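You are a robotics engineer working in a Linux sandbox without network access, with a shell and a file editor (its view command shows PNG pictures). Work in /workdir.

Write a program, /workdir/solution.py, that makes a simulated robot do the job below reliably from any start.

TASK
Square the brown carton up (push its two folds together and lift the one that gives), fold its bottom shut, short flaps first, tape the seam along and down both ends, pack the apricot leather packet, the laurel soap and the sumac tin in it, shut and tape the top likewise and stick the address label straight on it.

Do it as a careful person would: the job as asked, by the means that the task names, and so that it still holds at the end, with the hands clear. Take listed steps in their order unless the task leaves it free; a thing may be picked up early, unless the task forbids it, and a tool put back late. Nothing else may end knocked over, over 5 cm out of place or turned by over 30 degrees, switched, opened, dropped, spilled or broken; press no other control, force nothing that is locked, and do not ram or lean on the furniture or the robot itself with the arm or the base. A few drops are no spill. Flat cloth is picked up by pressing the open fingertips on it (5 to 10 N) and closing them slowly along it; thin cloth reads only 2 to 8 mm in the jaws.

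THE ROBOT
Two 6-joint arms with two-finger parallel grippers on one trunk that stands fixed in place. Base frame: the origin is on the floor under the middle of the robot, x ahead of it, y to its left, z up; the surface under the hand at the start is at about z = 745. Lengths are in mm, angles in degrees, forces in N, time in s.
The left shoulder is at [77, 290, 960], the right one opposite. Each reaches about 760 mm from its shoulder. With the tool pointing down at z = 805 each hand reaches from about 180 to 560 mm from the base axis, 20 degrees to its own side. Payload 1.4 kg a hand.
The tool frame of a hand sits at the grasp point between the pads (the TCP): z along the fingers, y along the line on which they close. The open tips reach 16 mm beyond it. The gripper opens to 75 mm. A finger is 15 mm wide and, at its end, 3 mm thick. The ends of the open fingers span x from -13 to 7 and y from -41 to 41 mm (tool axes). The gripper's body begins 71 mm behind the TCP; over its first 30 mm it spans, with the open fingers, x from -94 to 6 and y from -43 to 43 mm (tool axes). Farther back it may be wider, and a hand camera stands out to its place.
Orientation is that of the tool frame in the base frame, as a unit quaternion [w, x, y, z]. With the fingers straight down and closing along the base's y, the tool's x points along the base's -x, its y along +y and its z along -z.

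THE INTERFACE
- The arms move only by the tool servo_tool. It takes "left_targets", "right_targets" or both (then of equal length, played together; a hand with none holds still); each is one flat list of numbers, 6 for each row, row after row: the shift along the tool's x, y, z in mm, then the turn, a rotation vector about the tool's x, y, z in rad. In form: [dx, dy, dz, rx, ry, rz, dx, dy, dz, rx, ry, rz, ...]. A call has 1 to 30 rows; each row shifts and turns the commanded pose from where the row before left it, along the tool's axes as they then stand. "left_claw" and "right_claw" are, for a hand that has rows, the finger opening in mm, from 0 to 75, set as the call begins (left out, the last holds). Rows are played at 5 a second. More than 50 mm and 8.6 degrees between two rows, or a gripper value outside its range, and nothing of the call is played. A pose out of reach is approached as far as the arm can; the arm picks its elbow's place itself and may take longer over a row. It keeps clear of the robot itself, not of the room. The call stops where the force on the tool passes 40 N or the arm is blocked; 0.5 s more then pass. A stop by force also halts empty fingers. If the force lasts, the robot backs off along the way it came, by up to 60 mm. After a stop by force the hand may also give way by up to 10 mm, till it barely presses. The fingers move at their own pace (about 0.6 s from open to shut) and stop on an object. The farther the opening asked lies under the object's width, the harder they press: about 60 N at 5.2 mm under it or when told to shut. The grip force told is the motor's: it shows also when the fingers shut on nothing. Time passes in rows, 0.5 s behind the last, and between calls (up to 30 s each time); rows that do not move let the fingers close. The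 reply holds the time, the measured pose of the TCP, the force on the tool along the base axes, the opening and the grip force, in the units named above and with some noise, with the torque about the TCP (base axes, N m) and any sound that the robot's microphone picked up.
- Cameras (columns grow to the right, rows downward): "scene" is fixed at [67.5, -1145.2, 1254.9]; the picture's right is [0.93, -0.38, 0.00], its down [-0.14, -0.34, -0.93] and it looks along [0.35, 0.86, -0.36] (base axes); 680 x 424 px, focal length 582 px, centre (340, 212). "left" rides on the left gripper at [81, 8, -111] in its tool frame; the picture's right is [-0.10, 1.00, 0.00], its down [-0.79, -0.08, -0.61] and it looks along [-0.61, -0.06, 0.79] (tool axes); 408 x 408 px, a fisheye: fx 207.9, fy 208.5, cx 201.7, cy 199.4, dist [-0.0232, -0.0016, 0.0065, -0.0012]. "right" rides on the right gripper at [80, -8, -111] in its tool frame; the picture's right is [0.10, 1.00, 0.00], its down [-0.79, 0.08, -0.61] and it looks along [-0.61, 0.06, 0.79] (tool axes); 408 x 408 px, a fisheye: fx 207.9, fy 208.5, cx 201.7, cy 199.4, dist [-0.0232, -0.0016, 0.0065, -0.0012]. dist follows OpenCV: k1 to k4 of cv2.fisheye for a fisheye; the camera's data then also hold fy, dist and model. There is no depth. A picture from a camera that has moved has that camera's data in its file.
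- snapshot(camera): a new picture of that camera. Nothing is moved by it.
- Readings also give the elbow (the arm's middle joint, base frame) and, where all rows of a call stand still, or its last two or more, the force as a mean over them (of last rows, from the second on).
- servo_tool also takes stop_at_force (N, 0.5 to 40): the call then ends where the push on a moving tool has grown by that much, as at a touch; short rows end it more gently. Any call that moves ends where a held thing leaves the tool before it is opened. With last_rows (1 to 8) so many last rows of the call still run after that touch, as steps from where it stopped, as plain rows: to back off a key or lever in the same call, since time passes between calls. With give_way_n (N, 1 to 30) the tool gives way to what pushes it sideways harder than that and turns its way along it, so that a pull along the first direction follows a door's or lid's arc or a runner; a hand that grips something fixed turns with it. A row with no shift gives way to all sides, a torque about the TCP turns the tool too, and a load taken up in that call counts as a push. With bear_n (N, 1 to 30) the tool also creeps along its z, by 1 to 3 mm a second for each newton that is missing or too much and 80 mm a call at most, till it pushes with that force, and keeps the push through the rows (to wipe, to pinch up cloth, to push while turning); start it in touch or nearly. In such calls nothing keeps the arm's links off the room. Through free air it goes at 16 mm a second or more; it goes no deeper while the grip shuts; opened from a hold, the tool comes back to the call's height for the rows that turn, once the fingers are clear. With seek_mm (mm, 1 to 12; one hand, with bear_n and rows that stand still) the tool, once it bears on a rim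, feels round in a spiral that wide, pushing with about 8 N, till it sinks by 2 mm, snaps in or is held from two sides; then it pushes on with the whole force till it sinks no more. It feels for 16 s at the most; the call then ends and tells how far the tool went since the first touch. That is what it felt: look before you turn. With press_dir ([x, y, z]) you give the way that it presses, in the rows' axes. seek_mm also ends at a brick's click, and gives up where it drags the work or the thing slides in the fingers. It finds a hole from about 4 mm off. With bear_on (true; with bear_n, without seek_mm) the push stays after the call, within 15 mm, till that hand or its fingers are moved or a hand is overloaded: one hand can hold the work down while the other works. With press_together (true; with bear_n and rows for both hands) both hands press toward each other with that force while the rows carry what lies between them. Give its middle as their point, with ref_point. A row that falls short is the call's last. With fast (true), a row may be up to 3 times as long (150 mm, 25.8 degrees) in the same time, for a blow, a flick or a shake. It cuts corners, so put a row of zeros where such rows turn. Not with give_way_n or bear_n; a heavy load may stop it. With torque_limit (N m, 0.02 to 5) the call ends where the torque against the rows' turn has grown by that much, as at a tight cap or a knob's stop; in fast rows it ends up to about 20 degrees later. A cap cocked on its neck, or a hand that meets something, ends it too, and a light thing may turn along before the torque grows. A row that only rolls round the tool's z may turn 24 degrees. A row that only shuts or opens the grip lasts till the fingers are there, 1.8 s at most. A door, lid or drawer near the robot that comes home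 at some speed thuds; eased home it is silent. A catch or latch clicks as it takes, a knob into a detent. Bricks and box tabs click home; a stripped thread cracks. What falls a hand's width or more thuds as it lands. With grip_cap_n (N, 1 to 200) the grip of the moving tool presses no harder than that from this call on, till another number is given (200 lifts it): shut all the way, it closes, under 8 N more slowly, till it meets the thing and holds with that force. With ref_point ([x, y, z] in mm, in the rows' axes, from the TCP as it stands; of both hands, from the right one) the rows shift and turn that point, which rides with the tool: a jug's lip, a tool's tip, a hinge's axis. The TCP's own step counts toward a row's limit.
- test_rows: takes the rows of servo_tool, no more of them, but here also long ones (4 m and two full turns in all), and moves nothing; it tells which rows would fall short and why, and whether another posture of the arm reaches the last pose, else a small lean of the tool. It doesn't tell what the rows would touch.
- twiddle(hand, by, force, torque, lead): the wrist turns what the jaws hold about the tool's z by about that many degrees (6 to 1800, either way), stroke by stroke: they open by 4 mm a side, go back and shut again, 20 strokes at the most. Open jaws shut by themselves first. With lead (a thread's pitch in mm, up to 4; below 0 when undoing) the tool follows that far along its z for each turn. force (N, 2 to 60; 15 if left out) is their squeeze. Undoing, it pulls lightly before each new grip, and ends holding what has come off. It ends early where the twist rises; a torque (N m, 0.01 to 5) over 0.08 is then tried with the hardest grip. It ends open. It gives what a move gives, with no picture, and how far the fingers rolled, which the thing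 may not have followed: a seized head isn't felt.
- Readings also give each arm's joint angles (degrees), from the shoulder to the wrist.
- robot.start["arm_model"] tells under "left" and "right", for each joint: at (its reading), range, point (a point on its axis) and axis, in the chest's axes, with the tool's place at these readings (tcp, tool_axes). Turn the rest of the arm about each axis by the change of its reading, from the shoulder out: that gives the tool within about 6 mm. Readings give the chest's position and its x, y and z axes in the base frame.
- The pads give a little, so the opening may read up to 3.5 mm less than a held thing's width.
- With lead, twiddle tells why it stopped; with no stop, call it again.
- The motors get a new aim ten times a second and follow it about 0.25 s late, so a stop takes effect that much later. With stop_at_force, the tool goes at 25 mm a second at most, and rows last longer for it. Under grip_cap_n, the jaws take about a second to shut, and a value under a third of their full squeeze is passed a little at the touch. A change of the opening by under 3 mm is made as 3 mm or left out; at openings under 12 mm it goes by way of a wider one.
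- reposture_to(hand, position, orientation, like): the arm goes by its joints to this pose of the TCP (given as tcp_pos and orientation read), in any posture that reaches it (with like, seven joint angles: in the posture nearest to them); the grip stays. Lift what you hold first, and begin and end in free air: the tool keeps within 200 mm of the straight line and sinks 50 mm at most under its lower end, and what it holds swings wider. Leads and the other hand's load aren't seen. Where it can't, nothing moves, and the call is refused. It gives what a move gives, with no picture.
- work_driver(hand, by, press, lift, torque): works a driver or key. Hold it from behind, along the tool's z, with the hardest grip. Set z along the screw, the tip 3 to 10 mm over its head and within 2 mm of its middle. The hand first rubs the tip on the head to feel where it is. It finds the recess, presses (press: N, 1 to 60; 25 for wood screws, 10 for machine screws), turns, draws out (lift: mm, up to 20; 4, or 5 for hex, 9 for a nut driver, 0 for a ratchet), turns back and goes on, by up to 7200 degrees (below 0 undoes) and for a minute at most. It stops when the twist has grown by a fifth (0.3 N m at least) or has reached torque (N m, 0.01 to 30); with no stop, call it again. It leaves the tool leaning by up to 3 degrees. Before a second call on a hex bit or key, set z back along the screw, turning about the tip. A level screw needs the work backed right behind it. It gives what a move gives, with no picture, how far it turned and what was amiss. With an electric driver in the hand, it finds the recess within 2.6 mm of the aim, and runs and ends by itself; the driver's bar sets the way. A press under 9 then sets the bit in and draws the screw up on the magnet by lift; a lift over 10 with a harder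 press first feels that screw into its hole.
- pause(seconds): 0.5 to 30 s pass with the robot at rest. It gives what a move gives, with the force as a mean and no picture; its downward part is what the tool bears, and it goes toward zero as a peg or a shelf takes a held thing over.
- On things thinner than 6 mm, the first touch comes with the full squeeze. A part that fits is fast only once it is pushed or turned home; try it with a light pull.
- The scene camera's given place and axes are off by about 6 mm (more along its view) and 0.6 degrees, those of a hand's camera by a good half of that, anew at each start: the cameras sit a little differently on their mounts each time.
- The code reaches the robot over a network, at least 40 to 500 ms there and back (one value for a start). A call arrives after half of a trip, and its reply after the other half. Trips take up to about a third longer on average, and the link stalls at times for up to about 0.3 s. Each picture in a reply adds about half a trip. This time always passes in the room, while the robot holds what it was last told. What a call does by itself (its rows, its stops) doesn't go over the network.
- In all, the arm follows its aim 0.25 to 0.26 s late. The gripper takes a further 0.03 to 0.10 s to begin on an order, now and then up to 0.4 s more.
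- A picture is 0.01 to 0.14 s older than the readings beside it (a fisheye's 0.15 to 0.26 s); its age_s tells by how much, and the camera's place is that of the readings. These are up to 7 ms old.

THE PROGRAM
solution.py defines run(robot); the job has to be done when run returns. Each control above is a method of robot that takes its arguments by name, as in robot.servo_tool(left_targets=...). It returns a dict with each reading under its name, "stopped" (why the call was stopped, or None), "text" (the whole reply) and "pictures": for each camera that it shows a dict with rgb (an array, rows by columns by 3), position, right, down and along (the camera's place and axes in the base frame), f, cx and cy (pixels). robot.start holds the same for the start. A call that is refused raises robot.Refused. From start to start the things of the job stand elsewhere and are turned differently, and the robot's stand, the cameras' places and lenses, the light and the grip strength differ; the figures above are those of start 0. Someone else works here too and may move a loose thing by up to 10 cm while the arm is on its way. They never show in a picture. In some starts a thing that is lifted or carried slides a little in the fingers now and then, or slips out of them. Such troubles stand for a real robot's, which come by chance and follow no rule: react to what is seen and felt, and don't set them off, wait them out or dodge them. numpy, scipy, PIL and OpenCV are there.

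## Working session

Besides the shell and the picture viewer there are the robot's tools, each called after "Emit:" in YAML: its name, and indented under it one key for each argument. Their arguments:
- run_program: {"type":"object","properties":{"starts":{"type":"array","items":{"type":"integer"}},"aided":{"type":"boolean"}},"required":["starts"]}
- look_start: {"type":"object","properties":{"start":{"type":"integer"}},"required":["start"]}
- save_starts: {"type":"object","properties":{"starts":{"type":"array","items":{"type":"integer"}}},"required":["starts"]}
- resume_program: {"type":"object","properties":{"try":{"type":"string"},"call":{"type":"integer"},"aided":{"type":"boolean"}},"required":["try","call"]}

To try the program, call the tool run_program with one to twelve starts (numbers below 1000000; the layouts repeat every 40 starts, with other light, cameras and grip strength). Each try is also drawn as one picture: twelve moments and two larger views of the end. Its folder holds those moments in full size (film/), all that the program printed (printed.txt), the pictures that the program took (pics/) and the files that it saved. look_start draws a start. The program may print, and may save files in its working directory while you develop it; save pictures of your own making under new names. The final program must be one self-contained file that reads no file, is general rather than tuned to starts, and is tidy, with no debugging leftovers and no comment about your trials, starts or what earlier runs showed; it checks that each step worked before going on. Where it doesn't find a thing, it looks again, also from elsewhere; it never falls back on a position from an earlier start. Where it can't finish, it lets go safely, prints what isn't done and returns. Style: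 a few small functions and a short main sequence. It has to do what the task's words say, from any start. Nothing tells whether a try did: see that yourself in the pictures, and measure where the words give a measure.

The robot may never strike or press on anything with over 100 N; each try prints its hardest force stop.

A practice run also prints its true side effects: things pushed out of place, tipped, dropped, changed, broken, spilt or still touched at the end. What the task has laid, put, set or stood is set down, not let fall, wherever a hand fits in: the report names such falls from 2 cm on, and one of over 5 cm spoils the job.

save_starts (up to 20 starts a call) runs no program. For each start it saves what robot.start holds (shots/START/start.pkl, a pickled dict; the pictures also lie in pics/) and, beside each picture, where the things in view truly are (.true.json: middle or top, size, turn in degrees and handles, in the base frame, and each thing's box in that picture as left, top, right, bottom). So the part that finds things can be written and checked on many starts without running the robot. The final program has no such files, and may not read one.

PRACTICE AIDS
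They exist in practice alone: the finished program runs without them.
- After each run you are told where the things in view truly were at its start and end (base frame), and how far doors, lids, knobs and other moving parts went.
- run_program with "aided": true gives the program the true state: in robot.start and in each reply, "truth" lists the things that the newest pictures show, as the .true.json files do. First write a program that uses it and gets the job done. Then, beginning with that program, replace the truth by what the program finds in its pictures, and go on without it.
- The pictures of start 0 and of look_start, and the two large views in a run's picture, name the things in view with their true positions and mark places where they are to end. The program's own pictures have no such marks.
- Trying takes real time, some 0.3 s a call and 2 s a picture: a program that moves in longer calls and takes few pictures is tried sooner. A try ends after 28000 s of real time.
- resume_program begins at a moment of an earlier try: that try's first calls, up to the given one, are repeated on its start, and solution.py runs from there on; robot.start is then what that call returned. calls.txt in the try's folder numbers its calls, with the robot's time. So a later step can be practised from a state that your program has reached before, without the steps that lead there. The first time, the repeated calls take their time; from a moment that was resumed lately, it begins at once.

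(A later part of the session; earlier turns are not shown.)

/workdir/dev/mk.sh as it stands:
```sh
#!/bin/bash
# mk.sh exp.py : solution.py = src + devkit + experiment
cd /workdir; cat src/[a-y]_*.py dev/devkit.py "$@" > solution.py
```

```bash
cd /workdir && ls src dev | head -150 && wc -l src/*.py
```

```text
dev:
ba0.py
ba1.py
ba2.py
ba3.py
ba4.py
ba5.py
ba6.py
base.py
cam.py
devkit.py
dry.py
e1.py
e10.py
e11.py
e12.py
e13.py
e14.py
e15.py
e16.py
e17.py
e18.py
e19.py
e2.py
e20.py
e21.py
e22.py
e23.py
e24.py
e25.py
e26.py
e27.py
e28.py
e29.py
e3.py
e30.py
e31.py
e32.py
e33.py
e34.py
e35.py
e36.py
e4.py
e5.py
e6.py
e7.py
e8.py
e9.py
fit0.py
fit1.py
fit2.py
fr.py
gen1.py
go.sh
k.py
k1.py
kin.py
kp.py
ly.py
mk.sh
ov.py
ov2.py
rig0.py
s1.py
s10.py
s11.py
s12.py
s13.py
s14.py
s15.py
s16.py
s17.py
s18.py
s19.py
s2.py
s20.py
s21.py
s22.py
s23.py
s24.py
s25.py
s26.py
s3.py
s4.py
s5.py
s6.py
s7.py
s8.py
s9.py
t1.py
t10.py
t11.py
t12.py
t13.py
t14.py
t2.py
t3.py
t4.py
t5.py
t6.py
t7.py
t8.py
t9.py
tri.py
tri2.py
util.py

src:
a_core.py
c_vision.py
d_survey.py
e_carton.py
f_square.py
g_fold.py
h_tape.py
i_turn.py
  581 src/a_core.py
  178 src/c_vision.py
   70 src/d_survey.py
   44 src/e_carton.py
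  161 src/f_square.py
  149 src/g_fold.py
  216 src/h_tape.py
   95 src/i_turn.py
 1494 total
```

```bash
cd /workdir && cat src/i_turn.py && cat dev/e36.py && cat dev/go.sh && cat dev/devkit.py
```

```text
# ---------------------------------------------------------------- turning the carton over

PLACE = pose([437, -70, TABLE + 59.3], rz(14))


def tumbling(bot, to, angle, s, lift):
    """The carton's pose part of the way to a place, while it tips forward, this far above the table."""
    B, known = bot.known["box"], bot.known
    swing = wrap(heading(to[:3, 1]) - heading(B[:3, 1]))
    T = pose(B[:3, 3] + s * (to[:3, 3] - B[:3, 3]), rz(s * swing) @ B[:3, :3] @ ry(s * angle))
    lowest = outline(panels(T, known["upper"], known["lower"], known["corner"]))[0][:, 2].min()
    return shifted(T, (TABLE + lift - lowest) * UP)


def tipped(T, edge, angle):
    """The pose T tipped back by the angle about a crosswise edge."""
    return T @ pose(edge, ry(-angle)) @ pose(-np.array(edge))


def lay_on_end(bot):
    """Takes the carton between a pad of each hand, near an upper corner, and lets it turn onto its far end."""
    def hands(steps, out=0):
        ways = {side: [] for side in SIDES}
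        for (T, angle), (side, sign, *rolls) in itertools.product(steps, (("left", 1, -30, 10), ("right", -1, -65, -15))):
            R = rz(heading(T[:3, 1]) - 90) @ ry(np.interp(angle, [0, 60], rolls)) @ hand(-90 * sign, 57, 90 * sign)
            ways[side].append(tip(at(T, [-88, (78.6 + out) * sign, 22]), R, y=-37.5 * np.sign(R[2, 1])))
        return ways

    def squeeze(T, force, down=0):
        return dict(left_push=-force * T[:3, 1] - down * UP, right_push=force * T[:3, 1] - down * UP)

    B, end, edge = bot.known["box"], pose([525, -70, TABLE + 113.6], ry(90)), [113.6, 0, -130.5]
    start = {side: way[0] for side, way in hands([(B, 0)], 18).items()}
    for side, arm in bot.arm.items():
        arm.carry(contact=(-1, -37.5 * np.sign(start[side][2, 1]), 16))
    bot.meet(**start, claws=(75, 75))
    bot.move(**hands([(B, 0)]), speed=30)
    bot.move(**hands([(B, 0)]), **squeeze(B, 6), hold=3)
    tips = [at(arm.true(), arm.contact) for arm in bot.arm.values()]
    print("span", at(inv(B), tips))
    snap(bot, "grip")
    if abs((tips[0] - tips[1]) @ B[:3, 1] - 157) > 15:
        raise Trouble("the carton is not between the hands")
    way = [(tumbling(bot, tipped(end, edge, 30), 60, s, 10), 60 * s) for s in np.linspace(0, 1, 7)[1:]]
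    bot.move(**hands(way[:3]), **squeeze(way[2][0], 6, -0.4), speed=50, spin=20)
    snap(bot, "mid")
    bot.move(**hands(way[3:]), **squeeze(end, 6, -0.4), speed=50, spin=20, hold=2)
    snap(bot, "up")
    bot.move(**hands([(tipped(end, edge, angle), 90) for angle in (30, 22, 15)]), **squeeze(end, 5), speed=40)
    snap(bot, "15")
    bot.move(**hands([(tipped(end, edge, angle), 90) for angle in (7, 0)]), **squeeze(end, 5, 1), speed=40, hold=2)
    snap(bot, "end")
    bot.move(**hands([(end, 90)]), **squeeze(end, 0), hold=3)
    bot.move(**hands([(end, 90)], 18), speed=40)
    for arm in bot.arm.values():
        arm.carry()
    note_box(bot, end @ pose([0, 0, -18], ry(180)), [0] * 4, [90] * 4, 180 - bot.known["corner"])
    snap(bot, "free")


def set_upright(bot):
    """Takes the carton by a top flap and sets it on its bottom; for the last part it turns in a loose grip."""
    def holding(T, skew):
        return pinch(flap(T, "left", bot.known["upper"][2], bot.known["corner"]), skew, 41, 20)

    def tip_to(angle):
        return tipped(PLACE, [-113.6, 0, -59.3], angle)

    B = bot.known["box"]
    bot.meet(back(holding(B, -12), 48), REST, (40, None))
    bot.move(left=holding(B, -12), speed=50, hold=1)
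    if bot.grip("left", 0, 6, grip_cap_n=30) < 1.5:
        raise Trouble("the flap is not between the fingers")
    bot.arm["left"].carry(0.8, at(inv(holding(B, -12)), B[:3, 3]))
    snap(bot, "gripped")
    bot.move(left=[holding(tumbling(bot, tip_to(32), 58, s, 20), -12) for s in np.linspace(0, 1, 6)], speed=80, spin=25)
    snap(bot, "tipped")
    bot.move(left=holding(tip_to(32), -12), speed=30)
    bot.arm["left"].carry()
    bot.move(left=[holding(tip_to(angle), 20 - angle) for angle in (32, 24, 16)], left_push=-UP, speed=30, grip_cap_n=4)
    snap(bot, "pivot")
    bot.move(left=[holding(tip_to(angle), 20 - angle) for angle in (8, 0)], left_push=-2 * UP, speed=30, hold=2)
    snap(bot, "down")
    bot.move(left=holding(PLACE, 20), left_push=0 * UP, grip_cap_n=200, left_claw=34, hold=3)
    bot.move(left=back(holding(PLACE, 20), 60))
    note_box(bot, PLACE, bot.known["upper"])


def turn_over(bot):
    lay_on_end(bot)
    print(see_box(bot), bot.known["box"][:3, 3])
    set_upright(bot)
    print(see_box(bot), bot.known["box"][:3, 3], heading(bot.known["box"][:3, 0]))
def run(robot): stages(robot, turn_over, ck='072_start14/ck_look_box')
#!/bin/bash
# go.sh exp.py start : build + dry run
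cd /workdir; rm -f v/a.png; dev/mk.sh $1; python3 dev/dry.py ${2:-14} > /tmp/dry.txt 2>&1; grep -E "DRY|TROUBLE" /tmp/dry.txt | cut -c1-160 | head -${3:-14}; grep -A40 Traceback /tmp/dry.txt | grep -v '\^\^' | tail -9 | cut -c1-200; echo built

# ---- development only
import pickle, os, time
np.set_printoptions(precision=1, suppress=True, linewidth=200)
class Spy:
    """counts calls, logs replies"""
    def __init__(s, robot): s.r = robot; s.start = robot.start; s.n = 0; s.log = []; s.last = {}; s.Refused = getattr(robot, 'Refused', Exception)
    def __getattr__(s, name):
        def call(**a):
            r = getattr(s.r, name)(**a); s.n += 1; s.last = r
            s.log.append((s.n, name, {k: v for k, v in r.items() if k != 'pictures'}))
            if r.get('stopped') or 'out of reach' in r['text']: print('  call', s.n, 'STOP', r['stopped'] or [l for l in r['text'].split('\n') if 'reach' in l])
            for l in r['text'].split('\n'):
                if 'sound' in l or 'heard' in l or 'microphone' in l: print('  call', s.n, l)
            return r
        return call
VIEWS = []
_look = Robot.look
def _spy_look(self, name):
    v = _look(self, name); v.n = self.robot.n; v.name = name; v.truth = self.robot.last.get('truth'); v.hands = {s: a.true() for s, a in self.arm.items()}
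    if v.arm: v.motors, v.sense, v.aim = v.arm.motors, v.arm.sense, v.arm.aim
    VIEWS.append(v); return v
Robot.look = _spy_look
_send = Robot.send
def _spy_send(self, steps, options):
    ok = _send(self, steps, options); self.robot.log[-1][2]['sent'] = {s: a.sent for s, a in self.arm.items()}
    return ok
Robot.send = _spy_send
def view_dict(v):
    d = dict(v.__dict__); d['arm'] = v.arm.side if v.arm else None; return d
def dump(g):
    pickle.dump(dict(views=[view_dict(v) for v in VIEWS], log=g.robot.log, arms={s: a.__dict__ for s, a in g.arm.items()}), open('log.pkl', 'wb'))
def checkpoint(g, name, **state):
    pickle.dump(dict(n=g.robot.n, arms={s: dict(a.__dict__) for s, a in g.arm.items()}, state=state, room=g.room, known=g.known), open(f'ck_{name}.pkl', 'wb'))
    print('checkpoint', name, 'at call', g.robot.n)
def fix_arm(a):
    a.twist = np.zeros((6, 4, 4)); a.twist[:, :3, :3] = np.cross(np.eye(3), a.axis[:, None]); a.twist[:, :3, 3] = np.cross(a.point, a.axis)
    a.load = getattr(a, 'load', []); a.rise = getattr(a, 'rise', 0.); a.tint = getattr(a, 'tint', np.array([.24, .36, 4.58]))
def restore(robot, path):
    d = pickle.load(open(path, 'rb')); g = Robot.__new__(Robot); g.robot = Spy(robot); g.robot.n = d['n']; g.reply = robot.start; g.arm = {}; g.heard = ''
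    g.room = Robot(robot).room if 'arm_model' in robot.start else Robot(type('S', (), dict(start=pickle.load(open('/workdir/shots/0/start.pkl', 'rb'))))).room
    g.room.update(d.get('room', {})); g.known = d.get('known', {})
    for s in SIDES:
        g.arm[s] = Arm.__new__(Arm); g.arm[s].push = np.zeros(3); g.arm[s].sense = np.zeros(6); g.arm[s].carry(); g.arm[s].__dict__.update(d['arms'][s])
        fix_arm(g.arm[s])
        if 'aim' not in d['arms'][s]: g.arm[s].aim = g.arm[s].aim_for(g.arm[s].row())
    return g, d['state']
def tell(g, tag=''):
    out = [tag]
    for s, a in g.arm.items():
        out.append(f"{s[0]} {a.true()[:3,3].round()} e{(a.true()[:3,3]-a.goal[:3,3]).round()} a{gap(a.true(),a.goal)[1]:.0f} F{a.force.round()} w{a.width:.0f}")
    print(g.robot.n, *out)
SHORT = {'back bottom flap': 'Bb', 'front bottom flap': 'Fb', 'left bottom flap': 'Lb', 'right bottom flap': 'Rb', 'back top flap': 'Bt', 'front top flap': 'Ft', 'left top flap': 'Lt', 'right top flap': 'Rt', 'left wall': 'L', 'right wall': 'R', 'back wall': 'B'}
KNOWN = {}
def carton_truth(g, tag=''):
    out = []
    for t in g.robot.last.get('truth') or []:
        KNOWN[t['name']] = t
        n = t['name'].replace('brown carton', '').strip()
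        if n in SHORT: out.append(f"{SHORT[n]}{t['now']:.0f}")
        elif n == '': out.append(f"C{np.array(t['centre']).astype(int)}y{t['yaw']:.0f}t{t.get('tilt')}")
    print('   ', tag, *sorted(out))
def snap(g, tag='', cams=('scene',)):
    for c in cams: v = g.look(c); v.tag = tag
    tell(g, tag); carton_truth(g)
def tip_at(g, s, x=-1.0, y=0.0): return at(g.arm[s].true(), [x, y, 16])

def aim(g, side, eye, target, up=(1, 0, 0), off=22):
    """tool pose whose camera is at eye and has the target 'off' degrees above the picture's centre"""
    z = unit(np.subtract(target, eye)); R = axes(z, -np.asarray(up, float)) @ ry(37.6 - off)
    return pose(np.asarray(eye, float) - R @ [81, 8 if side == 'left' else -8, -111], R)
def tell(g, tag=''):
    out = [tag]
    for s, a in g.arm.items():
        if s in QUIET: continue
        out.append(f"{s[0]} {at(a.true(), a.contact).round()} e{(at(a.true(), a.contact)-at(a.goal, a.contact)).round()} a{gap(a.true(),a.goal)[1]:.0f} P{a.felt()} w{a.width:.0f}")
    print(g.robot.n, *out)
QUIET = set()
def carton_truth(g, tag='', seen={}):
    out = []
    for t in g.robot.last.get('truth') or []:
        KNOWN[t['name']] = t
        n = t['name'].replace('brown carton', '').strip()
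        if n in SHORT: k, s = SHORT[n], f"{t['now']:.0f}"
        elif n == '' or 'tray' not in n and n != 'inside': k, s = n[-5:] or 'C', f"{np.array(t['centre']).astype(int)}y{t['yaw']:.0f}t{t.get('tilt')}"
        else: continue
        if seen.get(k) != s.replace('-0', '0'): out.append(k + s)
        seen[k] = s.replace('-0', '0')
    if out: print('   ', tag, *sorted(out))
_fit = fit
def fit(views, model, spread):
    x, q = _fit(views, model, spread); FITS.append(([v.n for v in views], model(x), model(0 * x)))
    if VERBOSE: print('      fit', [v.n for v in views][-4:], x, round(q, 2))
    return x, q
FITS = []; VERBOSE = True
_dump = dump
def dump(g):
    _dump(g); pickle.dump(FITS, open('fits.pkl', 'wb'))
def stages(robot, *steps, ck=None):
    global VERBOSE
    g = restore(robot, f'/workdir/runs/{ck}.pkl')[0] if ck else Robot(Spy(robot))
    try:
        for step in steps:
            VERBOSE = step is not survey
            step(g); checkpoint(g, step.__name__); tell(g); carton_truth(g)
    except Trouble as e:
        print('TROUBLE', e); snap(g, 'trouble')
    finally: dump(g)
def best_view(g, side, p, normal, n=6000):
    """a posture whose camera sees the point p on a surface with this normal"""
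    arm = g.arm[side]; lo, hi = arm.limits(); rng = np.random.default_rng(0); sgn = 1 if side == 'left' else -1
    def score(q):
        F = arm.chain(q)[0]; eye = F[:, :3, :3] @ [81, 8 * sgn, -111] + F[:, :3, 3]; d = p - eye; dist = np.linalg.norm(d, axis=1); d /= dist[:, None]
        loc = np.einsum('nij,ni->nj', F[:, :3, :3], d); off = np.degrees(np.arccos(loc @ unit([-.2, 0, .98])))
        return np.minimum(-(d @ normal), .8) / np.maximum(dist, 150) * 200 - np.maximum(off - 18, 0) * .02 - np.maximum(30 - g.clearance(side, q), 0) * .05
    q = rng.uniform(np.maximum(lo + 6, [-60, -50, 25, -80, 0, -115]), np.minimum(hi - 6, [80, 80, 160, 85, 180, 115]), (n, 6)); s = score(q)
    for sc in (10, 6, 3, 2):
        q = np.clip(np.repeat(q[np.argsort(-s)[:10]], 100, 0) + rng.normal(0, sc, (1000, 6)), np.maximum(lo + 6, [-90, -90, 25, -90, -90, -115]), hi - 6); s = score(q)
    print('view score', s.max().round(2), q[s.argmax()].round()); return q[s.argmax()]
```

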